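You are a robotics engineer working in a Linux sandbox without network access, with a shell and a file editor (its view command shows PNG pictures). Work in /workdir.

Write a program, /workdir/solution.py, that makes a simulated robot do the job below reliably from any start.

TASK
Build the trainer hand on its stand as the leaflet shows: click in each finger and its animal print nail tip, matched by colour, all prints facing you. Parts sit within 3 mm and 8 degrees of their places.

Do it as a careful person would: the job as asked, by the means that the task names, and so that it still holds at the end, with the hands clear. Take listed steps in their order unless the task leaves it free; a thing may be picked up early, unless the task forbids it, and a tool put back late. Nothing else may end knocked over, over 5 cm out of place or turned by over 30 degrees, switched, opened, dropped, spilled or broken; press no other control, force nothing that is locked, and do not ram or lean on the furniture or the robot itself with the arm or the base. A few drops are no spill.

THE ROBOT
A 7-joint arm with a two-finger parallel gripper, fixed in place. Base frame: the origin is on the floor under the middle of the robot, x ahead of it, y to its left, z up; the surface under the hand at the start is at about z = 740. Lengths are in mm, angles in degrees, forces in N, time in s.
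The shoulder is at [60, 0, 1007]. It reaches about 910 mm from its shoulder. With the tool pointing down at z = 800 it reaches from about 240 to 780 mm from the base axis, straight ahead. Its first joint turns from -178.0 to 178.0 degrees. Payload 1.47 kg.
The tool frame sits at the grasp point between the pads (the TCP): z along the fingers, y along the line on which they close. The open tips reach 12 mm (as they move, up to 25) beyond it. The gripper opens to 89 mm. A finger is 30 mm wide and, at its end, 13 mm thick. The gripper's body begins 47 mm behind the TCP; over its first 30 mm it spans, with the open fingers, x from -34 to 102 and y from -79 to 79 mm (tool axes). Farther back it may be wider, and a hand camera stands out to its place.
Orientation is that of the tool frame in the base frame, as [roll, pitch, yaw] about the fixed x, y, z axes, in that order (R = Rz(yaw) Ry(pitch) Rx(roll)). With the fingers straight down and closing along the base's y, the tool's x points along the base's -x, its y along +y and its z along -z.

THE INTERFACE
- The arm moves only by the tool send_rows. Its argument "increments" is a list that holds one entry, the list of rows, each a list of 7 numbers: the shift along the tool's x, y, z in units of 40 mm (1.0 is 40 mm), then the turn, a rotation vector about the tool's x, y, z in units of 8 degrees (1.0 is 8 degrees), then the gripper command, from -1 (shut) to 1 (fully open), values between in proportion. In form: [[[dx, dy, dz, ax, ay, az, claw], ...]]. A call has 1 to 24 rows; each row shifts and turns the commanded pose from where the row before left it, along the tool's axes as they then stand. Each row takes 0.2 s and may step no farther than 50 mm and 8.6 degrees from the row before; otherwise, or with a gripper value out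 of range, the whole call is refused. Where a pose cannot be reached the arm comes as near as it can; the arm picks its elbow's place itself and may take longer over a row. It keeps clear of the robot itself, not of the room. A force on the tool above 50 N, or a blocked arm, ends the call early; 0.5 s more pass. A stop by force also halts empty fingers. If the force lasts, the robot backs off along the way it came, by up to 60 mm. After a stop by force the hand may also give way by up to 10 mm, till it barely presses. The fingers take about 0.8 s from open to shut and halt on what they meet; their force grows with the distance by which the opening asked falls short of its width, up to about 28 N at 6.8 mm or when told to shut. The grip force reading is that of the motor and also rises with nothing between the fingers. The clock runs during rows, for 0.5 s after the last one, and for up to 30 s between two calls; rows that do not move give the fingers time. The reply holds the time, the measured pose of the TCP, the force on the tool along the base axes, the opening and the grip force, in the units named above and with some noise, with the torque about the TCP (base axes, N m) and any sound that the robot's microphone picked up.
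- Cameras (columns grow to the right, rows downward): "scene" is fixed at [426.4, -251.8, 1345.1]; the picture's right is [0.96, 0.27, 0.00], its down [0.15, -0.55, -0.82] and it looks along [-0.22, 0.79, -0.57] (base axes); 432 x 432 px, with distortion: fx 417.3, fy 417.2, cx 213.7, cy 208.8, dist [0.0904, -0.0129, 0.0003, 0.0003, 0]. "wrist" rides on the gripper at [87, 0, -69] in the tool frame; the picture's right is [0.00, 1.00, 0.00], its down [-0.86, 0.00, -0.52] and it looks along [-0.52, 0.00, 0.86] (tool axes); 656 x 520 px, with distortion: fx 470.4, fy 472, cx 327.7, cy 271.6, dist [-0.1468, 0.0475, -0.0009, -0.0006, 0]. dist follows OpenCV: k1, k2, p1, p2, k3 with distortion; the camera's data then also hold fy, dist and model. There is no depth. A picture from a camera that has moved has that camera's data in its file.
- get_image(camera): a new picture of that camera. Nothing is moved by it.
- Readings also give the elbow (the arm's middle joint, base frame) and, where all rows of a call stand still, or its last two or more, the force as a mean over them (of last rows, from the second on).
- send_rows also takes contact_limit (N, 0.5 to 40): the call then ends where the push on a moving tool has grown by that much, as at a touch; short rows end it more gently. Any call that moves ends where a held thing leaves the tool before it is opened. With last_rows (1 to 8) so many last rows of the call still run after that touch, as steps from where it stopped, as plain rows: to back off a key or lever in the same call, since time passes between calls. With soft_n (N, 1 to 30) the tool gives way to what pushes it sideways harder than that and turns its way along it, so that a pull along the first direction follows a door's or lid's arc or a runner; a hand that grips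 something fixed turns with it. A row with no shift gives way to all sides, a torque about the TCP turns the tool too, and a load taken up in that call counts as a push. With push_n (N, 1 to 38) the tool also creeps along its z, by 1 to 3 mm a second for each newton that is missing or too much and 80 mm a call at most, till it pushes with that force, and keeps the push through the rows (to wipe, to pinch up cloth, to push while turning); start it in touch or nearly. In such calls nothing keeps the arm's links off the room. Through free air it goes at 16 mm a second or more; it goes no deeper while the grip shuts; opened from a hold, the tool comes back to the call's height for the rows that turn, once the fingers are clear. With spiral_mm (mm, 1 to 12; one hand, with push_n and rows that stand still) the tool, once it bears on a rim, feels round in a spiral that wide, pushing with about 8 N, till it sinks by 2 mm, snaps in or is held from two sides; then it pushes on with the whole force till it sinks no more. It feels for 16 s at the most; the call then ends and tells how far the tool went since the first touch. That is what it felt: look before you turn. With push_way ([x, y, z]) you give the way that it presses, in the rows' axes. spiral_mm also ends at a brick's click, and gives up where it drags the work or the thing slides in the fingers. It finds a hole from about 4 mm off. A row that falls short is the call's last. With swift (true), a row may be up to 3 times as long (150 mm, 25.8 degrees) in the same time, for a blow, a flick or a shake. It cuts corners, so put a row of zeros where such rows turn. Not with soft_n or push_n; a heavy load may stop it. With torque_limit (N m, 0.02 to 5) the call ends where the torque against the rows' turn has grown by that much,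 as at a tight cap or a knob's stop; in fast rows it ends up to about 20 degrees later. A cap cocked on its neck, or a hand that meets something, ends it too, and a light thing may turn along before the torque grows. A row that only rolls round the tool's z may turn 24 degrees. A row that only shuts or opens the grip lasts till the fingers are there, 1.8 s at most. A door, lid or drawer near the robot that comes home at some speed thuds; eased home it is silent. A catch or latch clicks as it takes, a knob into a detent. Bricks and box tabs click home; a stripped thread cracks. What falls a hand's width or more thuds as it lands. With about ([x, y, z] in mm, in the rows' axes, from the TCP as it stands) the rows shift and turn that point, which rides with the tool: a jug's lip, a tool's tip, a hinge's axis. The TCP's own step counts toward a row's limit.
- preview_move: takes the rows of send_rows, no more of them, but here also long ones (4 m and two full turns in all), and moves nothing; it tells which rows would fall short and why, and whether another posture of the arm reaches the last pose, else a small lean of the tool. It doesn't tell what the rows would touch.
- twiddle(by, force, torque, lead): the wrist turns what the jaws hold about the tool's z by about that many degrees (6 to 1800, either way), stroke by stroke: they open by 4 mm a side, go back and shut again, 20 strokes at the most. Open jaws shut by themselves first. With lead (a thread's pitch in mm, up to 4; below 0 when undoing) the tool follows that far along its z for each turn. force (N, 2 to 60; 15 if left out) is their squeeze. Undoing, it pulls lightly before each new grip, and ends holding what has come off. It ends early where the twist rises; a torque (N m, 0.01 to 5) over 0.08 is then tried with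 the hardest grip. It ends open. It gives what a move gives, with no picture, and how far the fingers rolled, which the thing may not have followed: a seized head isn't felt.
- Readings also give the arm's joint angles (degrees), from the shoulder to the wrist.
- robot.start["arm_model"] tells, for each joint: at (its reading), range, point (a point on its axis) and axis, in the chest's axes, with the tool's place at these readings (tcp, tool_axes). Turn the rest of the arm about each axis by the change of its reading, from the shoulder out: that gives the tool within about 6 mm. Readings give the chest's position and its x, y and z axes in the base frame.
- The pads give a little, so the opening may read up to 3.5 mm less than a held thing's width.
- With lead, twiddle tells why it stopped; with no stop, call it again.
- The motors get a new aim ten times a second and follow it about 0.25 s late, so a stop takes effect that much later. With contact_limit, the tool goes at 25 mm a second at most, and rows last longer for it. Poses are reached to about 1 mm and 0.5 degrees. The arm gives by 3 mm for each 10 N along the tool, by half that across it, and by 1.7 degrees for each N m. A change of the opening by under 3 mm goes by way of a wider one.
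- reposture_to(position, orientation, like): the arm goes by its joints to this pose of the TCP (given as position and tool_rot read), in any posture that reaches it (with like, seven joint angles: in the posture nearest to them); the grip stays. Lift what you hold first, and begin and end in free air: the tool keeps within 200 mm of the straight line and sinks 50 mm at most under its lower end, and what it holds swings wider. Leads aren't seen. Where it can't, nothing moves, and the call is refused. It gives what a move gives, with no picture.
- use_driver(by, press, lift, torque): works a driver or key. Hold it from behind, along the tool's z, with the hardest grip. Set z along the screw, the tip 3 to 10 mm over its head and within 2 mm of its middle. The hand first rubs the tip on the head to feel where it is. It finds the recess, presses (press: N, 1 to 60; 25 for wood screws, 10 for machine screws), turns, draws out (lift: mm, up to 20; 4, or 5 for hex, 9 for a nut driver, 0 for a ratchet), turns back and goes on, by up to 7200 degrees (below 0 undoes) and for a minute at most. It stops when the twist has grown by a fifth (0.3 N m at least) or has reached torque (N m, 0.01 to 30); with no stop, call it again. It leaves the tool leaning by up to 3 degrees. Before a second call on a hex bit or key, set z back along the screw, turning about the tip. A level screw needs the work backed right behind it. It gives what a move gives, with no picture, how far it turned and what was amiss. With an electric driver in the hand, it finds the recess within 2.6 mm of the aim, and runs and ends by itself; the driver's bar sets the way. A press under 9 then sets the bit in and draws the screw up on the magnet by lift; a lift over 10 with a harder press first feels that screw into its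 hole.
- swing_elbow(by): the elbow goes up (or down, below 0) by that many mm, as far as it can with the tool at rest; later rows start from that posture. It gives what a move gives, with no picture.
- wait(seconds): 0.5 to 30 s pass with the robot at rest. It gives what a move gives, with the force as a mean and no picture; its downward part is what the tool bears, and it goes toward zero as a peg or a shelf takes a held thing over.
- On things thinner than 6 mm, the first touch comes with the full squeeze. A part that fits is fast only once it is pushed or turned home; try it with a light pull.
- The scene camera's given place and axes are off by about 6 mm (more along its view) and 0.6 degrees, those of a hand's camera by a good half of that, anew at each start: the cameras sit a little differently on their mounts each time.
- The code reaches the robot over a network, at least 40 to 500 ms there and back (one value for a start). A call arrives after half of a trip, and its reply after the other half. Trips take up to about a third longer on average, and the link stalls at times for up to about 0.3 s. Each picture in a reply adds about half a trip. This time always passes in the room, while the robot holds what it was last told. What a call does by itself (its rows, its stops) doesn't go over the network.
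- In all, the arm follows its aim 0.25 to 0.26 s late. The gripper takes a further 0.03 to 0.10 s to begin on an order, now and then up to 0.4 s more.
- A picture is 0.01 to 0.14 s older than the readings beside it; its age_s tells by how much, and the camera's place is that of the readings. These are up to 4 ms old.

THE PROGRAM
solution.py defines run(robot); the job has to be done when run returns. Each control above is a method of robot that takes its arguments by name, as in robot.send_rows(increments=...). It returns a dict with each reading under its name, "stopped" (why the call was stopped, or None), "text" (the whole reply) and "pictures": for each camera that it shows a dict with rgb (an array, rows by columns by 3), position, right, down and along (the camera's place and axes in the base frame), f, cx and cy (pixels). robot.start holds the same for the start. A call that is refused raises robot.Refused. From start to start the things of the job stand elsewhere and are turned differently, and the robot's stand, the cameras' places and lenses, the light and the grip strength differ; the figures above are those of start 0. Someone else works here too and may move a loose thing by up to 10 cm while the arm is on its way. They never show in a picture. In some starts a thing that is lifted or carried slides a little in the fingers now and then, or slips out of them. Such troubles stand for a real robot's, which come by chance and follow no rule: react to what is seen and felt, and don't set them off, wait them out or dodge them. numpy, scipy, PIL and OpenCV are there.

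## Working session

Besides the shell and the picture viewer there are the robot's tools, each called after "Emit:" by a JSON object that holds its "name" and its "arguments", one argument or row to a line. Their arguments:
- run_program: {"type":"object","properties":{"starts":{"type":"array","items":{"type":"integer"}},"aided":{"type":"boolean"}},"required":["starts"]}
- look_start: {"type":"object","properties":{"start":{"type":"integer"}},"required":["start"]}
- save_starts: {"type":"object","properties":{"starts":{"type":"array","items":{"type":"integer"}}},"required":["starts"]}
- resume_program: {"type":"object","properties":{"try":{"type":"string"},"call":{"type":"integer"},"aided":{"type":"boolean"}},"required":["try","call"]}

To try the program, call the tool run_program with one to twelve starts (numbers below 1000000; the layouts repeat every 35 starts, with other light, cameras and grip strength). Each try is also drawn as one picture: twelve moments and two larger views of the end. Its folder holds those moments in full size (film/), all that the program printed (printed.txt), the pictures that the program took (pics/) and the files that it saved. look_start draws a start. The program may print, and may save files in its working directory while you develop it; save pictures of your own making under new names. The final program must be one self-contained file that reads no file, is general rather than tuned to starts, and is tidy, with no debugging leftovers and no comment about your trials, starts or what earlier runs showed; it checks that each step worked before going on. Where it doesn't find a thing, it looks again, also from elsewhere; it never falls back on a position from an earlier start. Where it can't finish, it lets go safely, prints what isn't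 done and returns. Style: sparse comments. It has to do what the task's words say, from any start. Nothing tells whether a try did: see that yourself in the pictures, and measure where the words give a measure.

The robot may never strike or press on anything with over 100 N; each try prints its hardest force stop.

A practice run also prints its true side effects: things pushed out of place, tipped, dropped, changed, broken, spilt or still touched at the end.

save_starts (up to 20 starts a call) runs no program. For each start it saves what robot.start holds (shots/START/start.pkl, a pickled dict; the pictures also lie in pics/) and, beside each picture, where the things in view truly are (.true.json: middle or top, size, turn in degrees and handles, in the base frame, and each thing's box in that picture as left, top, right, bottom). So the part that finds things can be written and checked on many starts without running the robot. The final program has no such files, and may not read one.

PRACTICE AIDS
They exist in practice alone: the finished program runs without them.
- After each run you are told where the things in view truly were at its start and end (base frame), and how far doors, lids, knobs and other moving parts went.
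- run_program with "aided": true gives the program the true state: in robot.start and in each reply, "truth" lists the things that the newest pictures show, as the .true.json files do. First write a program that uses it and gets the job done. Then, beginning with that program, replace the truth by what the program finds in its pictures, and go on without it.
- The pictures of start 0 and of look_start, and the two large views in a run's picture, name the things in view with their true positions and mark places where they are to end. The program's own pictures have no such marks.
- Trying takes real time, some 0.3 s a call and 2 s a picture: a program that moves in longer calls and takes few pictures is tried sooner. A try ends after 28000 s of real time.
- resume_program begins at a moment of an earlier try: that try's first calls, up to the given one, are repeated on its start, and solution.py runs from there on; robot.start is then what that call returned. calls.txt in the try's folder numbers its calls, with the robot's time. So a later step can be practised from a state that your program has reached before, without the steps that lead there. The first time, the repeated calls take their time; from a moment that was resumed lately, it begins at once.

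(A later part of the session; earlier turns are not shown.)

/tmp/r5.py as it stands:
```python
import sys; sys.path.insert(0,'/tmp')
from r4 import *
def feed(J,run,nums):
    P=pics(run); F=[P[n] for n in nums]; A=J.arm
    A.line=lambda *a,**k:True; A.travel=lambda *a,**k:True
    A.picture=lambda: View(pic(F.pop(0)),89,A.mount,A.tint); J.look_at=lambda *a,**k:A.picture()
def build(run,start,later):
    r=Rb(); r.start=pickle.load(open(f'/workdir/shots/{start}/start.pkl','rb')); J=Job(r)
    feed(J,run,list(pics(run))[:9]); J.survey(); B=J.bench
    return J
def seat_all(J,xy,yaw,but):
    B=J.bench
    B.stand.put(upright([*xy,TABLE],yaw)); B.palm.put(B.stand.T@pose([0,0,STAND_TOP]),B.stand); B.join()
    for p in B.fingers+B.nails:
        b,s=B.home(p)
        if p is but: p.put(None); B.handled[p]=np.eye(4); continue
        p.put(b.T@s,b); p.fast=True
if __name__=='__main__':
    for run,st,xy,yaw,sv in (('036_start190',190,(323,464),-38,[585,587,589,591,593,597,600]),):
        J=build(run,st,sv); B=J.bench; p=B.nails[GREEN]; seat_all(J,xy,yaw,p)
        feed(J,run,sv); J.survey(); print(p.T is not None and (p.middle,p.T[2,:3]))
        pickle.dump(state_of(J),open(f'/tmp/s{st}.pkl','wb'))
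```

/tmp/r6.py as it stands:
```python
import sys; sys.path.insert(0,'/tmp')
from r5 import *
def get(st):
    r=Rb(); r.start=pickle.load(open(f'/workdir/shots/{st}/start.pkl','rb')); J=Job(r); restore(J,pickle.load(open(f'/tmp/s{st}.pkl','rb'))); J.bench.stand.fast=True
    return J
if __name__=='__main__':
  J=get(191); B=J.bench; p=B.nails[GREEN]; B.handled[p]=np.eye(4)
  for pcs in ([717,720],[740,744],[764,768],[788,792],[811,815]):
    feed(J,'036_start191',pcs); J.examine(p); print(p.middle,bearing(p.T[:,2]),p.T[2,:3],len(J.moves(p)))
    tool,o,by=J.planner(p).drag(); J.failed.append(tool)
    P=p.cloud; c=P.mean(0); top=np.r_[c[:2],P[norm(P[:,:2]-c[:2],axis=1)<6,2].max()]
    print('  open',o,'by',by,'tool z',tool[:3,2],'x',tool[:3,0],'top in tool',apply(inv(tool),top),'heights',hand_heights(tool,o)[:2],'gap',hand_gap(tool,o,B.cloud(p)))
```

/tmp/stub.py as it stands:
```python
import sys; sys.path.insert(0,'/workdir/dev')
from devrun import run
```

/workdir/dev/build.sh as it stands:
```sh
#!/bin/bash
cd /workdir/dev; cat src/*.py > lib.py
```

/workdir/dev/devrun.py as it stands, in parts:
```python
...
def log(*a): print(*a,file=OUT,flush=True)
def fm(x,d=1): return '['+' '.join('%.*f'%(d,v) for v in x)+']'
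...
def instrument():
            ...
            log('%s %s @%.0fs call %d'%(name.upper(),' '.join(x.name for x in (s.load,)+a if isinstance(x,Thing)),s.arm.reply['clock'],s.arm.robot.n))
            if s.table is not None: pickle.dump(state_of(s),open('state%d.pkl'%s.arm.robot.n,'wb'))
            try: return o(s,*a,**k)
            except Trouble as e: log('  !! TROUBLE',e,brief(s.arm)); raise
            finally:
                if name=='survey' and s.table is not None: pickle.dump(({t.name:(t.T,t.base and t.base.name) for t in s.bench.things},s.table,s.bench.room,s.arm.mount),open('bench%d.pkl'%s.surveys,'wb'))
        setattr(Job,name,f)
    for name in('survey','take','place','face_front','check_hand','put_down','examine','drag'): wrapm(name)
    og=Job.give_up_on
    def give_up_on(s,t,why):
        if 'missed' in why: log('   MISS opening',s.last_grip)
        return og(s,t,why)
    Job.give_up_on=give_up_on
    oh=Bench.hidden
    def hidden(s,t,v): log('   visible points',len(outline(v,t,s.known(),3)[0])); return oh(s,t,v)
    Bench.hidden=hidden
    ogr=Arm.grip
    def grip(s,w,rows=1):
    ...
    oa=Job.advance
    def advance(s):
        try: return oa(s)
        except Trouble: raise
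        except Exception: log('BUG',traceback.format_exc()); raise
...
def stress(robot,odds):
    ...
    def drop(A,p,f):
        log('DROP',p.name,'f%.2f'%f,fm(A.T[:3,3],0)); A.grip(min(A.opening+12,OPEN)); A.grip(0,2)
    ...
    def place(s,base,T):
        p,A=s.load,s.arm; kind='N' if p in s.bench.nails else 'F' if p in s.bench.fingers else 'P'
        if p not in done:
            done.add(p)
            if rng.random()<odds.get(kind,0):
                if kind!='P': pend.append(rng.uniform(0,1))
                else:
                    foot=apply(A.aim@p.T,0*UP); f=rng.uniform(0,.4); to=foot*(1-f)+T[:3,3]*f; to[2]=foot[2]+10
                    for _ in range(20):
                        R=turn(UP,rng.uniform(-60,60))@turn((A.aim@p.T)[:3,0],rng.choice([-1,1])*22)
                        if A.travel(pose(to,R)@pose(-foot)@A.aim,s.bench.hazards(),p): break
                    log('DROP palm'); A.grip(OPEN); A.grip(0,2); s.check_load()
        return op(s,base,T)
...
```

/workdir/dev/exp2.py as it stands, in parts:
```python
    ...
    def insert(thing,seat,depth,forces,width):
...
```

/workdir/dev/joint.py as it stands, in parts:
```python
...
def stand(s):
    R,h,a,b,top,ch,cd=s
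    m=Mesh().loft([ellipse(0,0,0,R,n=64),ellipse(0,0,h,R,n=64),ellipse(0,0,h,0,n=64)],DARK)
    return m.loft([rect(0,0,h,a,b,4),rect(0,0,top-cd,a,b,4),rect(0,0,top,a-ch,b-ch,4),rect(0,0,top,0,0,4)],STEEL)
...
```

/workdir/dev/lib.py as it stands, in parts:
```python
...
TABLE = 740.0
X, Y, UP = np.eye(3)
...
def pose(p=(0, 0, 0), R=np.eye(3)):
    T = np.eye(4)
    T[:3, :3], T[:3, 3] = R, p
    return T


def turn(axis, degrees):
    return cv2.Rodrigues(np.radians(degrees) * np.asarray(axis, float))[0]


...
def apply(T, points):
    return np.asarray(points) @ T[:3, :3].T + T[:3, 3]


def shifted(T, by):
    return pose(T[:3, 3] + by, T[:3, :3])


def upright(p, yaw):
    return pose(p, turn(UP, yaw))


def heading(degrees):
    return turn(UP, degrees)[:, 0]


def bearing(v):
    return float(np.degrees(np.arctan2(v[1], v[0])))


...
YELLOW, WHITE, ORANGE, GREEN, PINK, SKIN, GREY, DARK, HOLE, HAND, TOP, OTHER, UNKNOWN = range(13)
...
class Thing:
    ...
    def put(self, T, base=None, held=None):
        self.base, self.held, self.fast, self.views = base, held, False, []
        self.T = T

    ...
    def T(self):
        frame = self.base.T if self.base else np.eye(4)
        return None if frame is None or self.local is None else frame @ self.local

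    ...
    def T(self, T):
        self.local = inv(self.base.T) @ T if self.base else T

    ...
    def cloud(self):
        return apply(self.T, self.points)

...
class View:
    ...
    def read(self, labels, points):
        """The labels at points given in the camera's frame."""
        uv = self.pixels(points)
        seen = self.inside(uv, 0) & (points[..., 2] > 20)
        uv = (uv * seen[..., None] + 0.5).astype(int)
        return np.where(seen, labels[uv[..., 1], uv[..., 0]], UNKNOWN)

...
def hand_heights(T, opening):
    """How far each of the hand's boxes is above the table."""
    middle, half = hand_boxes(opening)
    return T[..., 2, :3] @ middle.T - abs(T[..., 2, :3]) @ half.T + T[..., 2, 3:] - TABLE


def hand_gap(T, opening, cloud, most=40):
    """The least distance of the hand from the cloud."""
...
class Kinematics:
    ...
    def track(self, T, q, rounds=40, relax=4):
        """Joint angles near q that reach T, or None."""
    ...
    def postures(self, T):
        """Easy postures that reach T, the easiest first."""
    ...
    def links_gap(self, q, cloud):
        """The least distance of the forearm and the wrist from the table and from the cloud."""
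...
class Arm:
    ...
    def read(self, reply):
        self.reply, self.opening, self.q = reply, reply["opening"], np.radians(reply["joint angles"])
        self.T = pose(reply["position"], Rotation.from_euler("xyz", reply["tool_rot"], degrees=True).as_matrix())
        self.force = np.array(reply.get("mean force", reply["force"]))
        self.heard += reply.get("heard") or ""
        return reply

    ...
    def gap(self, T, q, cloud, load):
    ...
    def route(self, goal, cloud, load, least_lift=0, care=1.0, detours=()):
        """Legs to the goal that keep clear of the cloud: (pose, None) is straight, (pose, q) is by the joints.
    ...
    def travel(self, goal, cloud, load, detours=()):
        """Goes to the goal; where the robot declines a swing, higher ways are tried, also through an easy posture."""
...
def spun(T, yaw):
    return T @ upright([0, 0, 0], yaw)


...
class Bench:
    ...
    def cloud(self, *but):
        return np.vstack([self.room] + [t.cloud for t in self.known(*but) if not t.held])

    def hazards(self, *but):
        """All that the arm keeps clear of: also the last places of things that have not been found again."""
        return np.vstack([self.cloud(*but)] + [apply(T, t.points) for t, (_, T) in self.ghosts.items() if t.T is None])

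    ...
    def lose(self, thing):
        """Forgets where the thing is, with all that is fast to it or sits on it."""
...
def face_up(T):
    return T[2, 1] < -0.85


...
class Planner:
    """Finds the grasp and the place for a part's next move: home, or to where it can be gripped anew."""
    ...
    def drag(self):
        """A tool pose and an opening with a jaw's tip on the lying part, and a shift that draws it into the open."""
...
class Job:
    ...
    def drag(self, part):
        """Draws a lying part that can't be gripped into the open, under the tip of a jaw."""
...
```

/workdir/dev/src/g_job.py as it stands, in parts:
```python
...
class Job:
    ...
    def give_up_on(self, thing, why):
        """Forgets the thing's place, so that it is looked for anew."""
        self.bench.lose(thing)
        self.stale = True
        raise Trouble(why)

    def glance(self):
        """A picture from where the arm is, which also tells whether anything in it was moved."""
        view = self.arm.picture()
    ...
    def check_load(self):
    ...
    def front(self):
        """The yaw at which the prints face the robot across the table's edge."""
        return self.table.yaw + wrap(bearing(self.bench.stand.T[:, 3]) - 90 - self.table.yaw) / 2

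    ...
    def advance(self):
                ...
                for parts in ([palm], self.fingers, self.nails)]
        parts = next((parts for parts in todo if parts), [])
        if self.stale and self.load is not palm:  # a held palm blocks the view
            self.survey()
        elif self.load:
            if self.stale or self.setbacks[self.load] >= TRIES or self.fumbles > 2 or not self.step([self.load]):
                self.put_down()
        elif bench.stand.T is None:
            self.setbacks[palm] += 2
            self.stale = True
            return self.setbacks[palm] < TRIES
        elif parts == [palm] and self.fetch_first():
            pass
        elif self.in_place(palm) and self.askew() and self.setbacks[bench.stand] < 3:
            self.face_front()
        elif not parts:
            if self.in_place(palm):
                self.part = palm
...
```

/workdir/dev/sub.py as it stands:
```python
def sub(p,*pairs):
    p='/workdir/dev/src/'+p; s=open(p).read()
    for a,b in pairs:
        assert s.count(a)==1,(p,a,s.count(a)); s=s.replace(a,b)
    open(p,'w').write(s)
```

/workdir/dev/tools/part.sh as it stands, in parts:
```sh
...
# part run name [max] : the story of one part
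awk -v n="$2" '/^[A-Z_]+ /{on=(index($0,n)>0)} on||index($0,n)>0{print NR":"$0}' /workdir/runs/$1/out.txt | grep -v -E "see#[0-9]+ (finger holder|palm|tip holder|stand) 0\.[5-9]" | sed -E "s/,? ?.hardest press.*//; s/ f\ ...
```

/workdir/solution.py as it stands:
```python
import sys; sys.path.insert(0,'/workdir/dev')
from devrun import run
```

```bash
cd /workdir/dev; cp lib.py ../solution.py; ls ../runs | tail -3; W=150 /tmp/lg 038_start190 1 40; tail -3 ../runs/038_start190/out.txt; head -3 ../runs/038_start190/calls.txt; grep -c . ../runs/038_start190/calls.txt; grep -E "^(DRAG|TAKE|PLACE|FACE)" ../runs/038_start190/out.txt | head
```

```text
036_start190
036_start191
038_start190
1:SURVEY @878s call 0
 locate stand False TRUE@12 [323 464 761] y-37 t0
 locate holder [327 616 750], -44, [0.00 0.00 1.00], None TRUE@12 [328 618 750] y-44 t0
 locate tip holder [528 495 750], -34, [0.00 -0.00 1.00], None TRUE@10 [527 495 750] y-34 t0
 locate palm False TRUE@12 [311 473 820] y-38 t0
 locate thumb False TRUE@12 [270 504 861] y-36 t0
 locate middle False TRUE@12 [314 471 912] y-37 t0
 locate ring False TRUE@12 [332 457 906] y-38 t0
 locate little [238 646 749], 67, [0.05 -1.00 -0.06], None TRUE@12 [238 646 749] y69 t94
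 locate index False TRUE@12 [295 485 905] y-38 t0
 locate leopardN False TRUE@14 [263 504 886] y-36 t1
 locate tigerN False TRUE@14 [310 467 948] y-35 t1
 locate snakeN False TRUE@14 [-110 406 2] y-61 t90
 locate cheetahN False TRUE@14 [348 380 742] y-104 t90
 locate zebraN [468 534 770], -34, [-0.00 0.01 1.00], tip holder TRUE@14 [469 534 771] y-34 t0
 locate leopardN [851 240 741], 170, [-0.02 -1.00 -0.00], None TRUE@14 [263 504 886] y-36 t1
 locate tigerN [920 164 742], -38, [-0.00 -1.00 -0.03], None TRUE@14 [310 467 948] y-35 t1
 locate snakeN False TRUE@14 [-110 406 2] y-61 t90
 locate cheetahN [348 381 742], -105, [0.01 1.00 -0.01], None TRUE@14 [348 380 742] y-104 t90
21:SURVEY @925s call 14
 locate stand [322 464 761], -24, [-0.00 -0.00 1.00], None TRUE@24 [323 464 761] y-37 t0
 locate palm False TRUE@24 [311 473 820] y-38 t0
 locate thumb False TRUE@24 [270 504 861] y-36 t0
 locate middle False TRUE@24 [314 471 912] y-37 t0
 locate ring False TRUE@24 [332 457 906] y-38 t0
 locate index False TRUE@24 [295 485 905] y-38 t0
 see#2 stand 0.43 d[0 -0.3 -0.3] r[0 0.0 -0.3] 
 see#3 tip holder 0.05 d[1.1 0.7 0] r[0 -0.1 2.3] 
33: !! TROUBLE the tip holder is not where it was 977s p[536.4, 509.0, 933.3] o88.8 
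34:SURVEY @979s call 30
 see#3 stand 0.00 d[0 0 0] r[0 0.0 0] 
 see#3 holder 0.05 d[1.3 0.3 0] r[-0.1 0 0.3] 
 locate stand False TRUE@40 [467 524 761] y-134 t0
 locate holder [335 649 750], -20, [0.00 -0.00 1.00], None TRUE@40 [352 642 750] y-20 t0
 locate tip holder [575 496 750], -60, [-0.00 -0.00 1.00], None TRUE@34 [575 496 750] y-61 t0
   locate snake nail tip False TRUE@228 [-110 406 2] y-61 t90
settle calls 1.0 err mean 0.00 max 0.00 ang 0.00 max 0.00
END real 2909s cpu 2189s
1 1.6 s send_rows
2 4.3 s reposture_to
3 5.2 s send_rows
708
```

View /workdir/runs/038_start190/film.png

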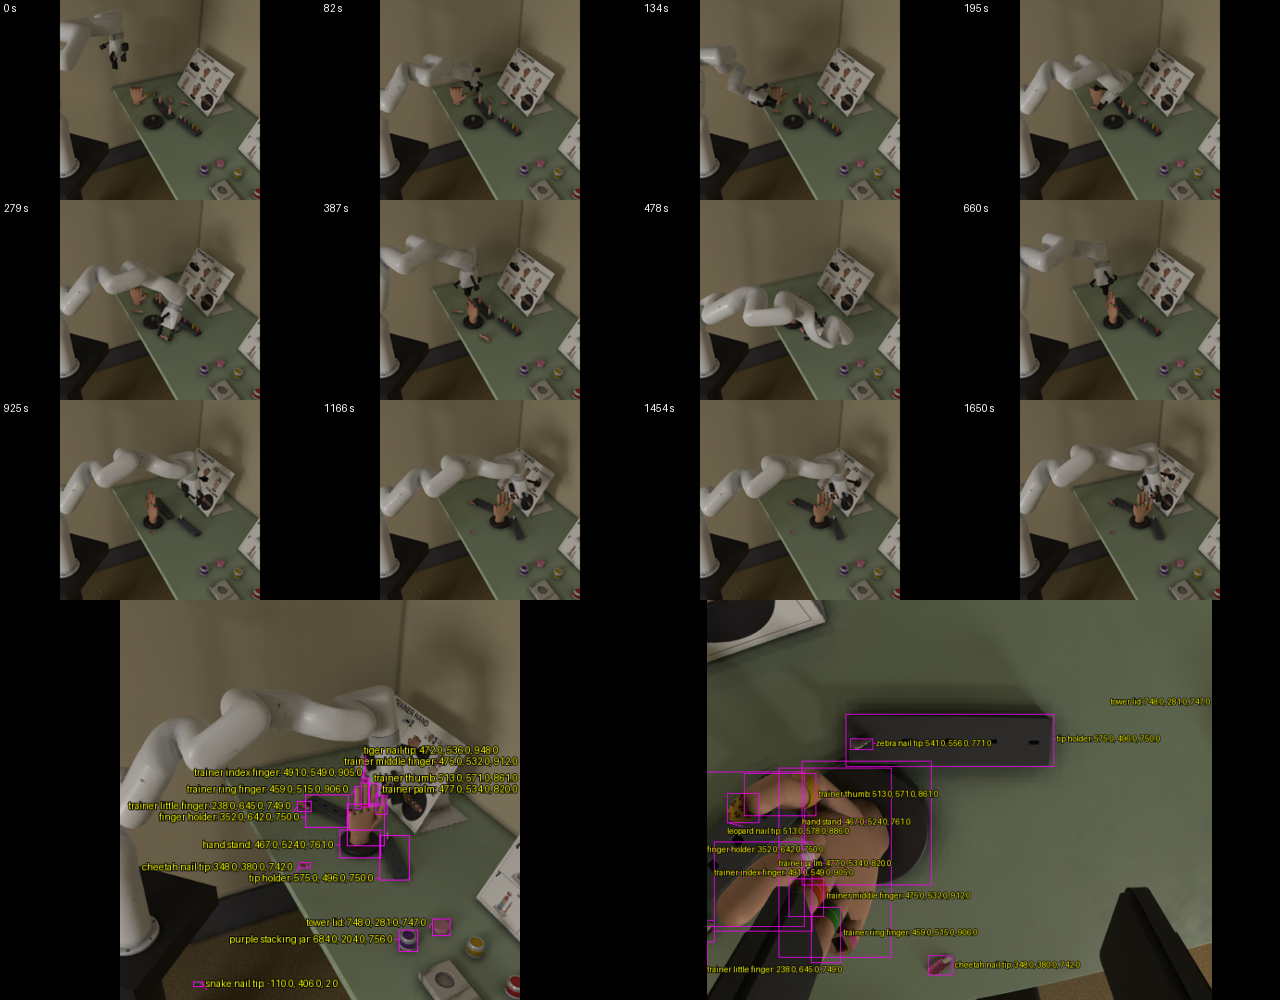

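```bash
cd /workdir/dev; cat > /tmp/e4.py <<'E'
import sys; sys.path.insert(0,'/workdir/dev')
from sub import sub
sub('g_job.py',
('''            self.setbacks[palm] += 2
''','''            self.setbacks[palm] += 3
'''),
('''                self.stale = True
                for part in parts:
                    bench.lose(part)
''','''                self.stale = True
                self.setbacks.update(parts)
                for part in parts:
                    bench.lose(part)
'''))
s=open('/workdir/dev/devrun.py').read()
s=s.replace('''            if rng.random()<odds.get(kind,0):
''','''            if kind=='N' and odds.get('near') and p.colour!=YELLOW:
                B=s.bench; H=B.hazards(); az={PINK:(-20,40),WHITE:(140,200),GREEN:(60,120),ORANGE:(20,160)}[p.colour]
                for k in range(400):
                    spot=B.stand.T[:3,3]+heading(s.front()+rng.uniform(*az))*rng.uniform(70,80+k/8)+UP*rng.uniform(12,30+k/8)
                    tool=upright(spot,rng.uniform(0,360))@pose(R=turn(X,rng.uniform(-1,1)*min(k/3,35)))@inv(p.T); Q=A.kin.postures(tool)
                    if Q and A.gap(tool,Q[0],H,p)>6 and A.kin.links_gap(Q[0],H)>12 and A.route(tool,H,p) and A.travel(tool,H,p):
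                        drop(A,p,k); s.check_load()
            if rng.random()<odds.get(kind,0):
''')
s=s.replace('''    def advance(s):
        try: return oa(s)
''','''    t00=time.time()
    def advance(s):
        if time.time()-t00>1200: log('TIME CAP'); return False
        try: return oa(s)
''')
s=s.replace('''    og=Job.give_up_on
''','''    od=Planner.drag
    def pdrag(s):
        w=od(s); log('   dragplan',w and ('o%d t%.0f'%(w[1],np.degrees(np.arccos(-w[0][2,2]))),fm(w[2],0)),'from',fm(s.part.middle,0),'up' if face_up(s.part.T) else 'prone'); return w
    Planner.drag=pdrag
    og=Job.give_up_on
''')
open('/workdir/dev/devrun.py','w').write(s)
E
/tmp/py /tmp/e4.py; ./build.sh; echo 'dict(near=1)' > stress.txt; /tmp/py -c "import devrun; print('ok')"; cp /tmp/stub.py ../solution.py
```

```text
ok
```

Emit:
{"name": "run_program", "arguments": {
  "starts": [190,184],
  "aided": true
}}

```text
start 190: the program ran to its end; ended at 912 s after 490 calls; force stops 0; side effects: none; picture: runs/039_start190/film.png
truly, at the start (base frame, mm): hand stand middle [323.0, 464.0, 761.0], turned 44.0 degrees; trainer palm middle [161.0, 623.0, 802.0], turned -175.0 degrees; trainer thumb middle [213.0, 759.0, 749.0], turned -161.0 degrees; leopard nail tip middle [558.0, 476.0, 771.0], turned -34.0 degrees; trainer index finger middle [337.0, 724.0, 750.0], turned -138.0 degrees; zebra nail tip middle [470.0, 535.0, 771.0], turned -34.0 degrees; trainer middle finger middle [298.0, 646.0, 789.0], turned -43.0 degrees; tiger nail tip middle [587.0, 456.0, 771.0], turned -34.0 degrees; trainer ring finger middle [395.0, 555.0, 786.0], turned -43.0 degrees; snake nail tip middle [528.0, 496.0, 771.0], turned -34.0 degrees; trainer little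 finger middle [446.0, 719.0, 749.0], turned -118.0 degrees; cheetah nail tip middle [499.0, 515.0, 771.0], turned -34.0 degrees; finger holder middle [330.0, 615.0, 750.0], turned -43.0 degrees
truly, at the end (base frame, mm): hand stand middle [322.0, 466.0, 761.0], turned -37.0 degrees; trainer palm middle [311.0, 475.0, 820.0], turned -42.0 degrees; trainer thumb middle [273.0, 509.0, 861.0], turned -41.0 degrees; leopard nail tip middle [266.0, 509.0, 886.0], turned -40.0 degrees; trainer index finger middle [296.0, 489.0, 905.0], turned -41.0 degrees; zebra nail tip middle [311.0, 542.0, 742.0], turned -128.0 degrees; trainer middle finger middle [313.0, 473.0, 912.0], turned -41.0 degrees; tiger nail tip middle [585.0, 455.0, 771.0], turned -34.0 degrees; trainer ring finger middle [331.0, 458.0, 906.0], turned -41.0 degrees; snake nail tip middle [388.0, 505.0, 742.0], turned -130.0 degrees; trainer little finger middle [349.0, 441.0, 895.0], turned -42.0 degrees; cheetah nail tip middle [502.0, 466.0, 742.0], turned -137.0 degrees; tip holder middle [527.0, 495.0, 750.0], turned -34.0 degrees; finger holder middle [329.0, 617.0, 750.0], turned -44.0 degrees; trainer hand leaflet middle [532.0, 849.0, 873.0], turned -46.0 degrees; tower lid middle [748.0, 281.0, 747.0], turned 135.0 degrees
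Setback: the cheetah nail tip slipped out
Setback: the zebra nail tip slipped out
Setback: the snake nail tip slipped out
Not fitted: cheetah nail tip, zebra nail tip, snake nail tip, tiger nail tip

start 184: the program ran to its end; ended at 893 s after 479 calls; force stops 0; side effects: none; picture: runs/039_start184/film.png
truly, at the start (base frame, mm): hand stand middle [218.0, 399.0, 761.0], turned 131.0 degrees; trainer palm middle [119.0, 570.0, 802.0], turned -30.0 degrees; trainer thumb middle [235.0, 655.0, 750.0], turned 31.0 degrees; leopard nail tip middle [383.0, 197.0, 771.0], turned -60.0 degrees; trainer index finger middle [374.0, 483.0, 750.0], turned -136.0 degrees; zebra nail tip middle [331.0, 289.0, 771.0], turned -60.0 degrees; trainer middle finger middle [291.0, 490.0, 789.0], turned -38.0 degrees; tiger nail tip middle [401.0, 166.0, 771.0], turned -60.0 degrees; trainer ring finger middle [396.0, 408.0, 786.0], turned -38.0 degrees; trainer little finger middle [305.0, 627.0, 749.0], turned 174.0 degrees; cheetah nail tip middle [348.0, 258.0, 771.0], turned -60.0 degrees; finger holder middle [326.0, 463.0, 750.0], turned -38.0 degrees
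truly, at the end (base frame, mm): hand stand middle [218.0, 398.0, 761.0], turned 131.0 degrees; trainer palm middle [209.0, 409.0, 820.0], turned -51.0 degrees; trainer thumb middle [176.0, 449.0, 861.0], turned -51.0 degrees; leopard nail tip middle [145.0, 405.0, 742.0], turned -163.0 degrees; trainer index finger middle [196.0, 425.0, 905.0], turned -49.0 degrees; zebra nail tip middle [173.0, 488.0, 742.0], turned 65.0 degrees; trainer middle finger middle [211.0, 407.0, 912.0], turned -51.0 degrees; tiger nail tip middle [254.0, 465.0, 742.0], turned 58.0 degrees; trainer ring finger middle [226.0, 389.0, 906.0], turned -51.0 degrees; snake nail tip middle [294.0, 417.0, 742.0], turned 15.0 degrees; trainer little finger middle [241.0, 370.0, 895.0], turned -50.0 degrees; cheetah nail tip middle [310.0, 384.0, 742.0], turned -91.0 degrees; finger holder middle [326.0, 463.0, 750.0], turned -38.0 degrees; tip holder middle [363.0, 226.0, 750.0], turned -60.0 degrees; trainer hand leaflet middle [591.0, 627.0, 873.0], turned -44.0 degrees
Setback: the leopard nail tip slipped out
Setback: the cheetah nail tip slipped out
Setback: the cheetah nail tip slipped out
Setback: the zebra nail tip slipped out
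Setback: the snake nail tip slipped out
Setback: the tiger nail tip slipped out
Not fitted: leopard nail tip, cheetah nail tip, zebra nail tip, snake nail tip, tiger nail tip
```

```bash
cd /workdir/dev; cp lib.py ../solution.py; uptime; ps aux --sort=-%cpu | head -5 | cut -c1-160; for r in 039_start190 039_start184; do echo "== $r"; n=$(grep -n -m1 -E "DROP|slipped" ../runs/$r/out.txt | cut -d: -f1); sed -n "$((n-2)),\$p" ../runs/$r/out.txt | grep -v -E "see#|  rel|visible" | sed -E "s/,? ?.hardest press.*//; s/ m\[[^]]*\]//; s/ +/ /g; s/'stopped': 'stopped in row/stop/" | cut -c1-130; done
```

```text
 05:53:52 up 13:22,  0 users,  load average: 0.20, 0.50, 0.57
USER       PID %CPU %MEM    VSZ   RSS TTY      STAT START   TIME COMMAND
root         1  0.7  0.3  68316 13804 ?        S<Ll Dec21   5:43 /process_api --firecracker-init --addr 0.0.0.0:2024 --max-ws-buffer-size 32768 --block-local-co
root      9084  0.4  0.0      0     0 ?        I    04:41   0:19 [kdamond.0]
root        38  0.0  0.0      0     0 ?        S    Dec21   0:11 [kcompactd0]
== 039_start190
 {} dz0.5 684s p[498.6, 515.1, 804.3] f[ 0.2 0.1 -0.1] o2.5 {}
 {} dz-7.8 691s p[475.2, 486.4, 992.5] f[ 0.4 -0.1 1.8] o0.0 {stop 6: the held thing left the tool; the commanded pose is now the 
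DROP cheetah nail tip f85.00 [400 409 814]
 {} dz-0.3 702s p[399.5, 408.9, 814.3] f[-0.2 -0.1 0. ] o0.2 {}
SURVEY @704s call 382
CHECK_HAND @718s call 396
 locate cheetah nail tip False TRUE@402 [502 466 742] y-137 t90
 locate cheetah nail tip ('[503 466 742]', -138, '[0.04 1.00 -0.01]', None) TRUE@402 [502 466 742] y-137 t90
EXAMINE cheetah nail tip @740s call 402
 locate cheetah nail tip ('[502 466 742]', -138, '[-0.04 1.00 -0.00]', None) TRUE@408 [502 466 742] y-137 t90
 plan cheetah nail tip [] 0.2s
 plan zebra nail tip ['index finger t0 w3 c0.0'] 0.6s
TAKE zebra nail tip @749s call 408
 plan zebra nail tip ['index finger t0 w3 c0.0'] 0.4s
 {'contact_limit': 3} dz-0.4 762s p[469.8, 534.2, 804.5] f[-0.1 0.1 0. ] o22.8 {}
 {} dz-0.3 764s p[469.6, 533.7, 803.6] f[0. 0.1 0.1] o2.7 {}
DROP zebra nail tip f216.00 [282 567 824]
 {} dz-0.2 779s p[281.7, 566.6, 824.2] f[0.2 0. 0.1] o0.4 {}
SURVEY @781s call 425
CHECK_HAND @793s call 437
 locate zebra nail tip False TRUE@443 [311 542 742] y-128 t89
 locate zebra nail tip ('[311 543 742]', -129, '[0.00 -1.00 0.05]', None) TRUE@443 [311 542 742] y-128 t89
 plan cheetah nail tip [] 0.2s
EXAMINE zebra nail tip @816s call 443
 locate zebra nail tip ('[311 542 742]', -128, '[-0.07 -1.00 0.04]', None) TRUE@448 [311 542 742] y-128 t89
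 plan cheetah nail tip [] 0.2s
 plan zebra nail tip [] 2.3s
 plan snake nail tip ['ring finger t0 w3 c0.0'] 0.5s
TAKE snake nail tip @830s call 448
 plan snake nail tip ['ring finger t0 w3 c0.0'] 0.4s
 {'contact_limit': 3} dz0.5 846s p[527.4, 494.9, 805.0] f[ 0. -0.1 -0.2] o23.6 {}
 {} dz-0.1 848s p[527.6, 494.6, 803.4] f[0.1 0.1 0.1] o2.6 {}
DROP snake nail tip f0.00 [381 520 801]
 {} dz0.2 860s p[381.2, 520.6, 800.8] f[0. 0. 0.3] o0.0 {}
SURVEY @862s call 464
CHECK_HAND @875s call 477
 locate snake nail tip False TRUE@483 [388 505 742] y-130 t89
 locate snake nail tip ('[389 504 742]', 49, '[-0.00 1.00 0.02]', None) TRUE@483 [388 505 742] y-130 t89
 plan cheetah nail tip [] 0.3s
 plan zebra nail tip [] 3.1s
EXAMINE snake nail tip @898s call 483
 locate snake nail tip ('[388 505 741]', -130, '[-0.07 -1.00 0.03]', None) TRUE@488 [388 505 742] y-130 t89
TIME CAP
settle calls 2.5 err mean 0.50 max 1.33 ang 0.25 max 0.61
END real 1212s cpu 302s
== 039_start184
 {'contact_limit': 3} dz8.0 497s p[166.9, 450.7, 936.4] f[ 0.3 0.3 -1.1] o0.1 {stop 5: the held thing left the tool; the commanded
 {'contact_limit': 3} dz1.0 500s p[166.0, 451.6, 916.4] f[ 0.9 -0.3 0.8] o0.1 {stop 8: the force on the tool chang'}
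 !! TROUBLE the leopard nail tip slipped out 500s p[166.0, 451.6, 916.4] f[ 0.9 -0.3 0.8] o0.1 {stop 8: the force on the tool chan
SURVEY @502s call 282
CHECK_HAND @514s call 293
 locate leopard nail tip False TRUE@299 [145 405 742] y-163 t90
 locate leopard nail tip ('[145 406 742]', -165, '[0.02 1.00 0.01]', None) TRUE@299 [145 405 742] y-163 t90
EXAMINE leopard nail tip @535s call 299
 locate leopard nail tip ('[145 405 741]', -163, '[0.04 1.00 -0.02]', None) TRUE@307 [145 405 742] y-163 t90
 plan leopard nail tip [] 0.5s
 plan cheetah nail tip ['little finger t0 w3 c0.0'] 0.7s
TAKE cheetah nail tip @552s call 307
 plan cheetah nail tip ['little finger t0 w3 c0.0'] 0.4s
 {'contact_limit': 3} dz0.2 563s p[347.5, 258.4, 805.3] f[ 0.1 -0.5 0.4] o23.0 {}
 {} dz0.5 566s p[347.6, 258.2, 804.6] f[0.1 0.3 0.1] o2.7 {}
 {} dz-0.5 568s p[347.5, 257.9, 848.6] f[-0.5 0.3 0.4] o0.0 {stop 5: the held thing left the tool; the commanded pose is now the m
SURVEY @569s call 318
CHECK_HAND @582s call 329
 locate cheetah nail tip ('[346 258 770]', -60, '[-0.00 -0.00 1.00]', 'tip holder') TRUE@335 [347 258 771] y-58 t0
 plan leopard nail tip [] 0.4s
EXAMINE cheetah nail tip @601s call 335
 locate cheetah nail tip ('[347 258 770]', -60, '[0.00 0.01 1.00]', 'tip holder') TRUE@340 [347 258 771] y-58 t0
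 plan leopard nail tip [] 0.5s
 plan cheetah nail tip ['little finger t0 w3 c0.0'] 0.7s
TAKE cheetah nail tip @609s call 340
 plan cheetah nail tip ['little finger t0 w3 c0.0'] 0.5s
 {'contact_limit': 3} dz0.5 617s p[346.8, 258.1, 805.6] f[-0.3 0.2 0. ] o24.1 {}
 {} dz0.7 619s p[346.7, 258.1, 804.8] f[-0.1 -0.3 0.1] o2.8 {}
DROP cheetah nail tip f83.00 [314 383 801]
 {} dz-0.3 629s p[314.0, 382.5, 801.4] f[-0.1 0. -0.1] o0.0 {}
SURVEY @631s call 352
CHECK_HAND @647s call 366
 locate cheetah nail tip False TRUE@372 [310 384 742] y-91 t89
 locate cheetah nail tip ('[310 383 741]', 90, '[-0.00 1.00 0.00]', None) TRUE@372 [310 384 742] y-91 t89
 plan leopard nail tip [] 0.2s
EXAMINE cheetah nail tip @665s call 372
 locate cheetah nail tip ('[310 383 741]', -90, '[-0.00 -1.00 0.05]', None) TRUE@379 [310 384 742] y-91 t89
 plan leopard nail tip [] 0.2s
 plan cheetah nail tip [] 2.3s
 plan zebra nail tip ['index finger t0 w3 c0.0'] 1.0s
TAKE zebra nail tip @679s call 379
 plan zebra nail tip ['index finger t0 w3 c0.0'] 0.4s
 {'contact_limit': 3} dz-0.3 693s p[327.8, 287.7, 803.9] f[-1. -0.5 0.5] o23.8 {}
 {} dz-0.0 696s p[327.9, 287.8, 803.2] f[ 0.3 0.1 -0.2] o2.7 {}
DROP zebra nail tip f135.00 [209 507 824]
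 {} dz-0.6 712s p[209.1, 506.8, 824.3] f[-0. -0.1 -0.2] o0.0 {}
SURVEY @714s call 394
CHECK_HAND @728s call 406
 locate zebra nail tip False TRUE@411 [173 488 742] y65 t89
 locate zebra nail tip ('[172 488 742]', -117, '[0.00 1.00 0.01]', None) TRUE@411 [173 488 742] y65 t89
 plan leopard nail tip [] 0.3s
 plan cheetah nail tip [] 2.8s
EXAMINE zebra nail tip @749s call 412
 locate zebra nail tip ('[172 488 741]', 64, '[0.07 -1.00 0.04]', None) TRUE@419 [173 488 742] y65 t89
 plan leopard nail tip [] 0.3s
 plan cheetah nail tip [] 4.0s
 plan zebra nail tip [] 4.0s
 plan snake nail tip ['ring finger t0 w3 c0.0'] 0.5s
TAKE snake nail tip @768s call 419
 plan snake nail tip ['ring finger t0 w3 c0.0'] 0.2s
 {'contact_limit': 3} dz0.8 789s p[363.6, 225.8, 804.9] f[-0.1 0.3 -0.1] o23.1 {}
 {} dz-0.3 793s p[363.9, 226.1, 802.8] f[ 0.2 -0. 0.1] o2.7 {}
DROP snake nail tip f33.00 [285 438 812]
 {} dz-0.0 804s p[284.8, 438.3, 811.4] f[-0. 0.1 0.1] o0.0 {}
SURVEY @806s call 437
CHECK_HAND @822s call 451
 locate snake nail tip False TRUE@457 [294 417 742] y15 t90
 locate snake nail tip ('[293 417 742]', 16, '[-0.02 1.00 0.01]', None) TRUE@457 [294 417 742] y15 t90
 plan leopard nail tip [] 0.3s
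 plan cheetah nail tip [] 3.3s
 plan zebra nail tip [] 3.2s
EXAMINE snake nail tip @839s call 457
 locate snake nail tip ('[294 417 742]', 16, '[0.02 1.00 -0.05]', None) TRUE@462 [294 417 742] y15 t90
 plan leopard nail tip [] 0.4s
 plan cheetah nail tip [] 3.0s
 plan zebra nail tip [] 3.0s
 plan snake nail tip [] 0.3s
 plan tiger nail tip ['middle finger t0 w3 c0.0'] 0.6s
TAKE tiger nail tip @854s call 462
 plan tiger nail tip ['middle finger t0 w3 c0.0'] 0.3s
 {'contact_limit': 3} dz0.1 871s p[398.6, 164.7, 804.0] f[-0.1 0.4 0.2] o23.8 {}
 {} dz0.0 873s p[398.4, 164.8, 802.9] f[0.3 0.1 0. ] o2.7 {}
DROP tiger nail tip f32.00 [273 462 811]
 {} dz-0.0 889s p[272.7, 462.6, 811.2] f[-0.4 0.1 0. ] o0.0 {}
TIME CAP
settle calls 2.1 err mean 0.48 max 1.25 ang 0.24 max 0.50
END real 1218s cpu 280s
```

```bash
cd /workdir/dev; cat > /tmp/r9.py <<'E'
import sys; sys.path.insert(0,'/tmp')
from r6 import *
st=int(sys.argv[1]); J=get(st); B=J.bench; p=B.nails[GREEN]; B.handled[p]=np.eye(4); A=J.arm
if st==190: p.put(upright([372.5,524.8,TABLE],0)@spun(np.eye(4),135.9-bearing(p.rests[0][:,2]))@shifted(p.rests[0],-np.r_[apply(p.rests[0],p.mesh.middle)[:2],0]))
def follow(path,**o):
    for T in path:
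        q=A.kin.track(T,A.q,12,1); assert q is not None; A.q=q
        low=TABLE+hand_heights(T,A.width)[:2].min()
        if 'contact_limit' in o and low<743: return False
        A.aim=A.T=T
    print('follow',len(path),list(o),A.T[:3,3],'gap %.1f links %.0f'%(hand_gap(A.T,A.width,B.cloud(p)),A.kin.links_gap(A.q,B.cloud(p)))); return True
def swing(T,q): A.aim=A.T=T; A.q=q; print('swing',T[:3,3]); return True
A.follow,A.swing=follow,swing; A.force=np.zeros(3); A.reply['stopped']=None
print(p.middle,J.drag(p),p.middle)
E
timeout 100 /tmp/py /tmp/r9.py 190 > /tmp/c1.txt 2>&1 & timeout 100 /tmp/py /tmp/r9.py 191; wait; cat /tmp/c1.txt; echo 'dict()' > stress.txt; ./build.sh; cp lib.py ../solution.py; cp lib.py /tmp/solution_040.py; awk 'length>120' ../solution.py
```

```text
Traceback (most recent call last):
  File "/tmp/r9.py", line 14, in <module>
    print(p.middle,J.drag(p),p.middle)
                   ~~~~~~^^^
  File "/workdir/dev/lib.py", line 1925, in drag
    self.go(drawn_back(tool, HOVER))
    ~~~~~~~^^^^^^^^^^^^^^^^^^^^^^^^^
  File "/workdir/dev/lib.py", line 1552, in go
    done = self.arm.travel(goal, self.bench.hazards(), self.load, detours)
  File "/workdir/dev/lib.py", line 899, in travel
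    with suppress(self.robot.Refused):
                  ^^^^^^^^^^^^^^^^^^
AttributeError: 'Rb' object has no attribute 'Refused'
Traceback (most recent call last):
  File "/tmp/r9.py", line 14, in <module>
    print(p.middle,J.drag(p),p.middle)
                   ~~~~~~^^^
  File "/workdir/dev/lib.py", line 1925, in drag
    self.go(drawn_back(tool, HOVER))
    ~~~~~~~^^^^^^^^^^^^^^^^^^^^^^^^^
  File "/workdir/dev/lib.py", line 1552, in go
    done = self.arm.travel(goal, self.bench.hazards(), self.load, detours)
  File "/workdir/dev/lib.py", line 899, in travel
    with suppress(self.robot.Refused):
                  ^^^^^^^^^^^^^^^^^^
AttributeError: 'Rb' object has no attribute 'Refused'
```

```bash
cd /workdir/dev; sed -i 's/^def follow(path/A.robot.Refused=KeyError\ndef follow(path/' /tmp/r9.py; timeout 100 /tmp/py /tmp/r9.py 190 > /tmp/c1.txt 2>&1 & timeout 100 /tmp/py /tmp/r9.py 191; wait; cat /tmp/c1.txt; cmp lib.py ../solution.py
```

```text
follow 12 [] [428.47 438.29 803.06] gap 7.2 links 39
follow 8 ['contact_limit'] [429.15 437.6  766.06] gap 6.9 links 26
follow 2 [] [429.3  437.46 763.06] gap 7.0 links 25
follow 5 ['push_n', 'push_way'] [429.33 428.71 758.4 ] gap 8.9 links 27
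follow 5 ['push_n', 'push_way'] [429.36 419.96 758.4 ] gap 9.1 links 30
follow 5 ['push_n', 'push_way'] [429.39 411.21 758.4 ] gap 11.5 links 34
follow 5 ['push_n', 'push_way'] [429.42 402.46 758.4 ] gap 10.9 links 39
follow 5 ['push_n', 'push_way'] [429.44 393.71 758.4 ] gap 15.6 links 44
follow 5 ['push_n', 'push_way'] [429.47 384.96 758.4 ] gap 21.6 links 49
follow 5 ['push_n', 'push_way'] [429.5  376.21 758.4 ] gap 27.7 links 55
follow 5 ['push_n', 'push_way'] [429.53 367.46 758.4 ] gap 33.7 links 62
follow 5 [] [428.69 368.29 803.4 ] gap 40.0 links 71
[387.1  464.54 741.62] True [387.33 394.54 741.62]
swing [400.41 554.57 960.03]
follow 6 [] [400.41 554.57 810.03] gap 29.0 links 55
follow 8 ['contact_limit'] [389.17 562.06 773.03] gap 6.9 links 20
follow 2 [] [386.74 563.68 770.03] gap 7.5 links 17
follow 5 ['push_n', 'push_way'] [393.15 557.36 766.03] gap 6.1 links 16
follow 5 ['push_n', 'push_way'] [399.56 551.04 766.03] gap 4.0 links 19
follow 5 ['push_n', 'push_way'] [405.97 544.73 766.03] gap 3.0 links 22
follow 5 ['push_n', 'push_way'] [412.39 538.41 766.03] gap 3.3 links 25
follow 5 ['push_n', 'push_way'] [418.8  532.1  766.03] gap 4.6 links 29
follow 5 [] [432.47 522.98 811.03] gap 32.1 links 72
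[372.5  524.8  741.96] True [404.56 493.22 741.96]
```

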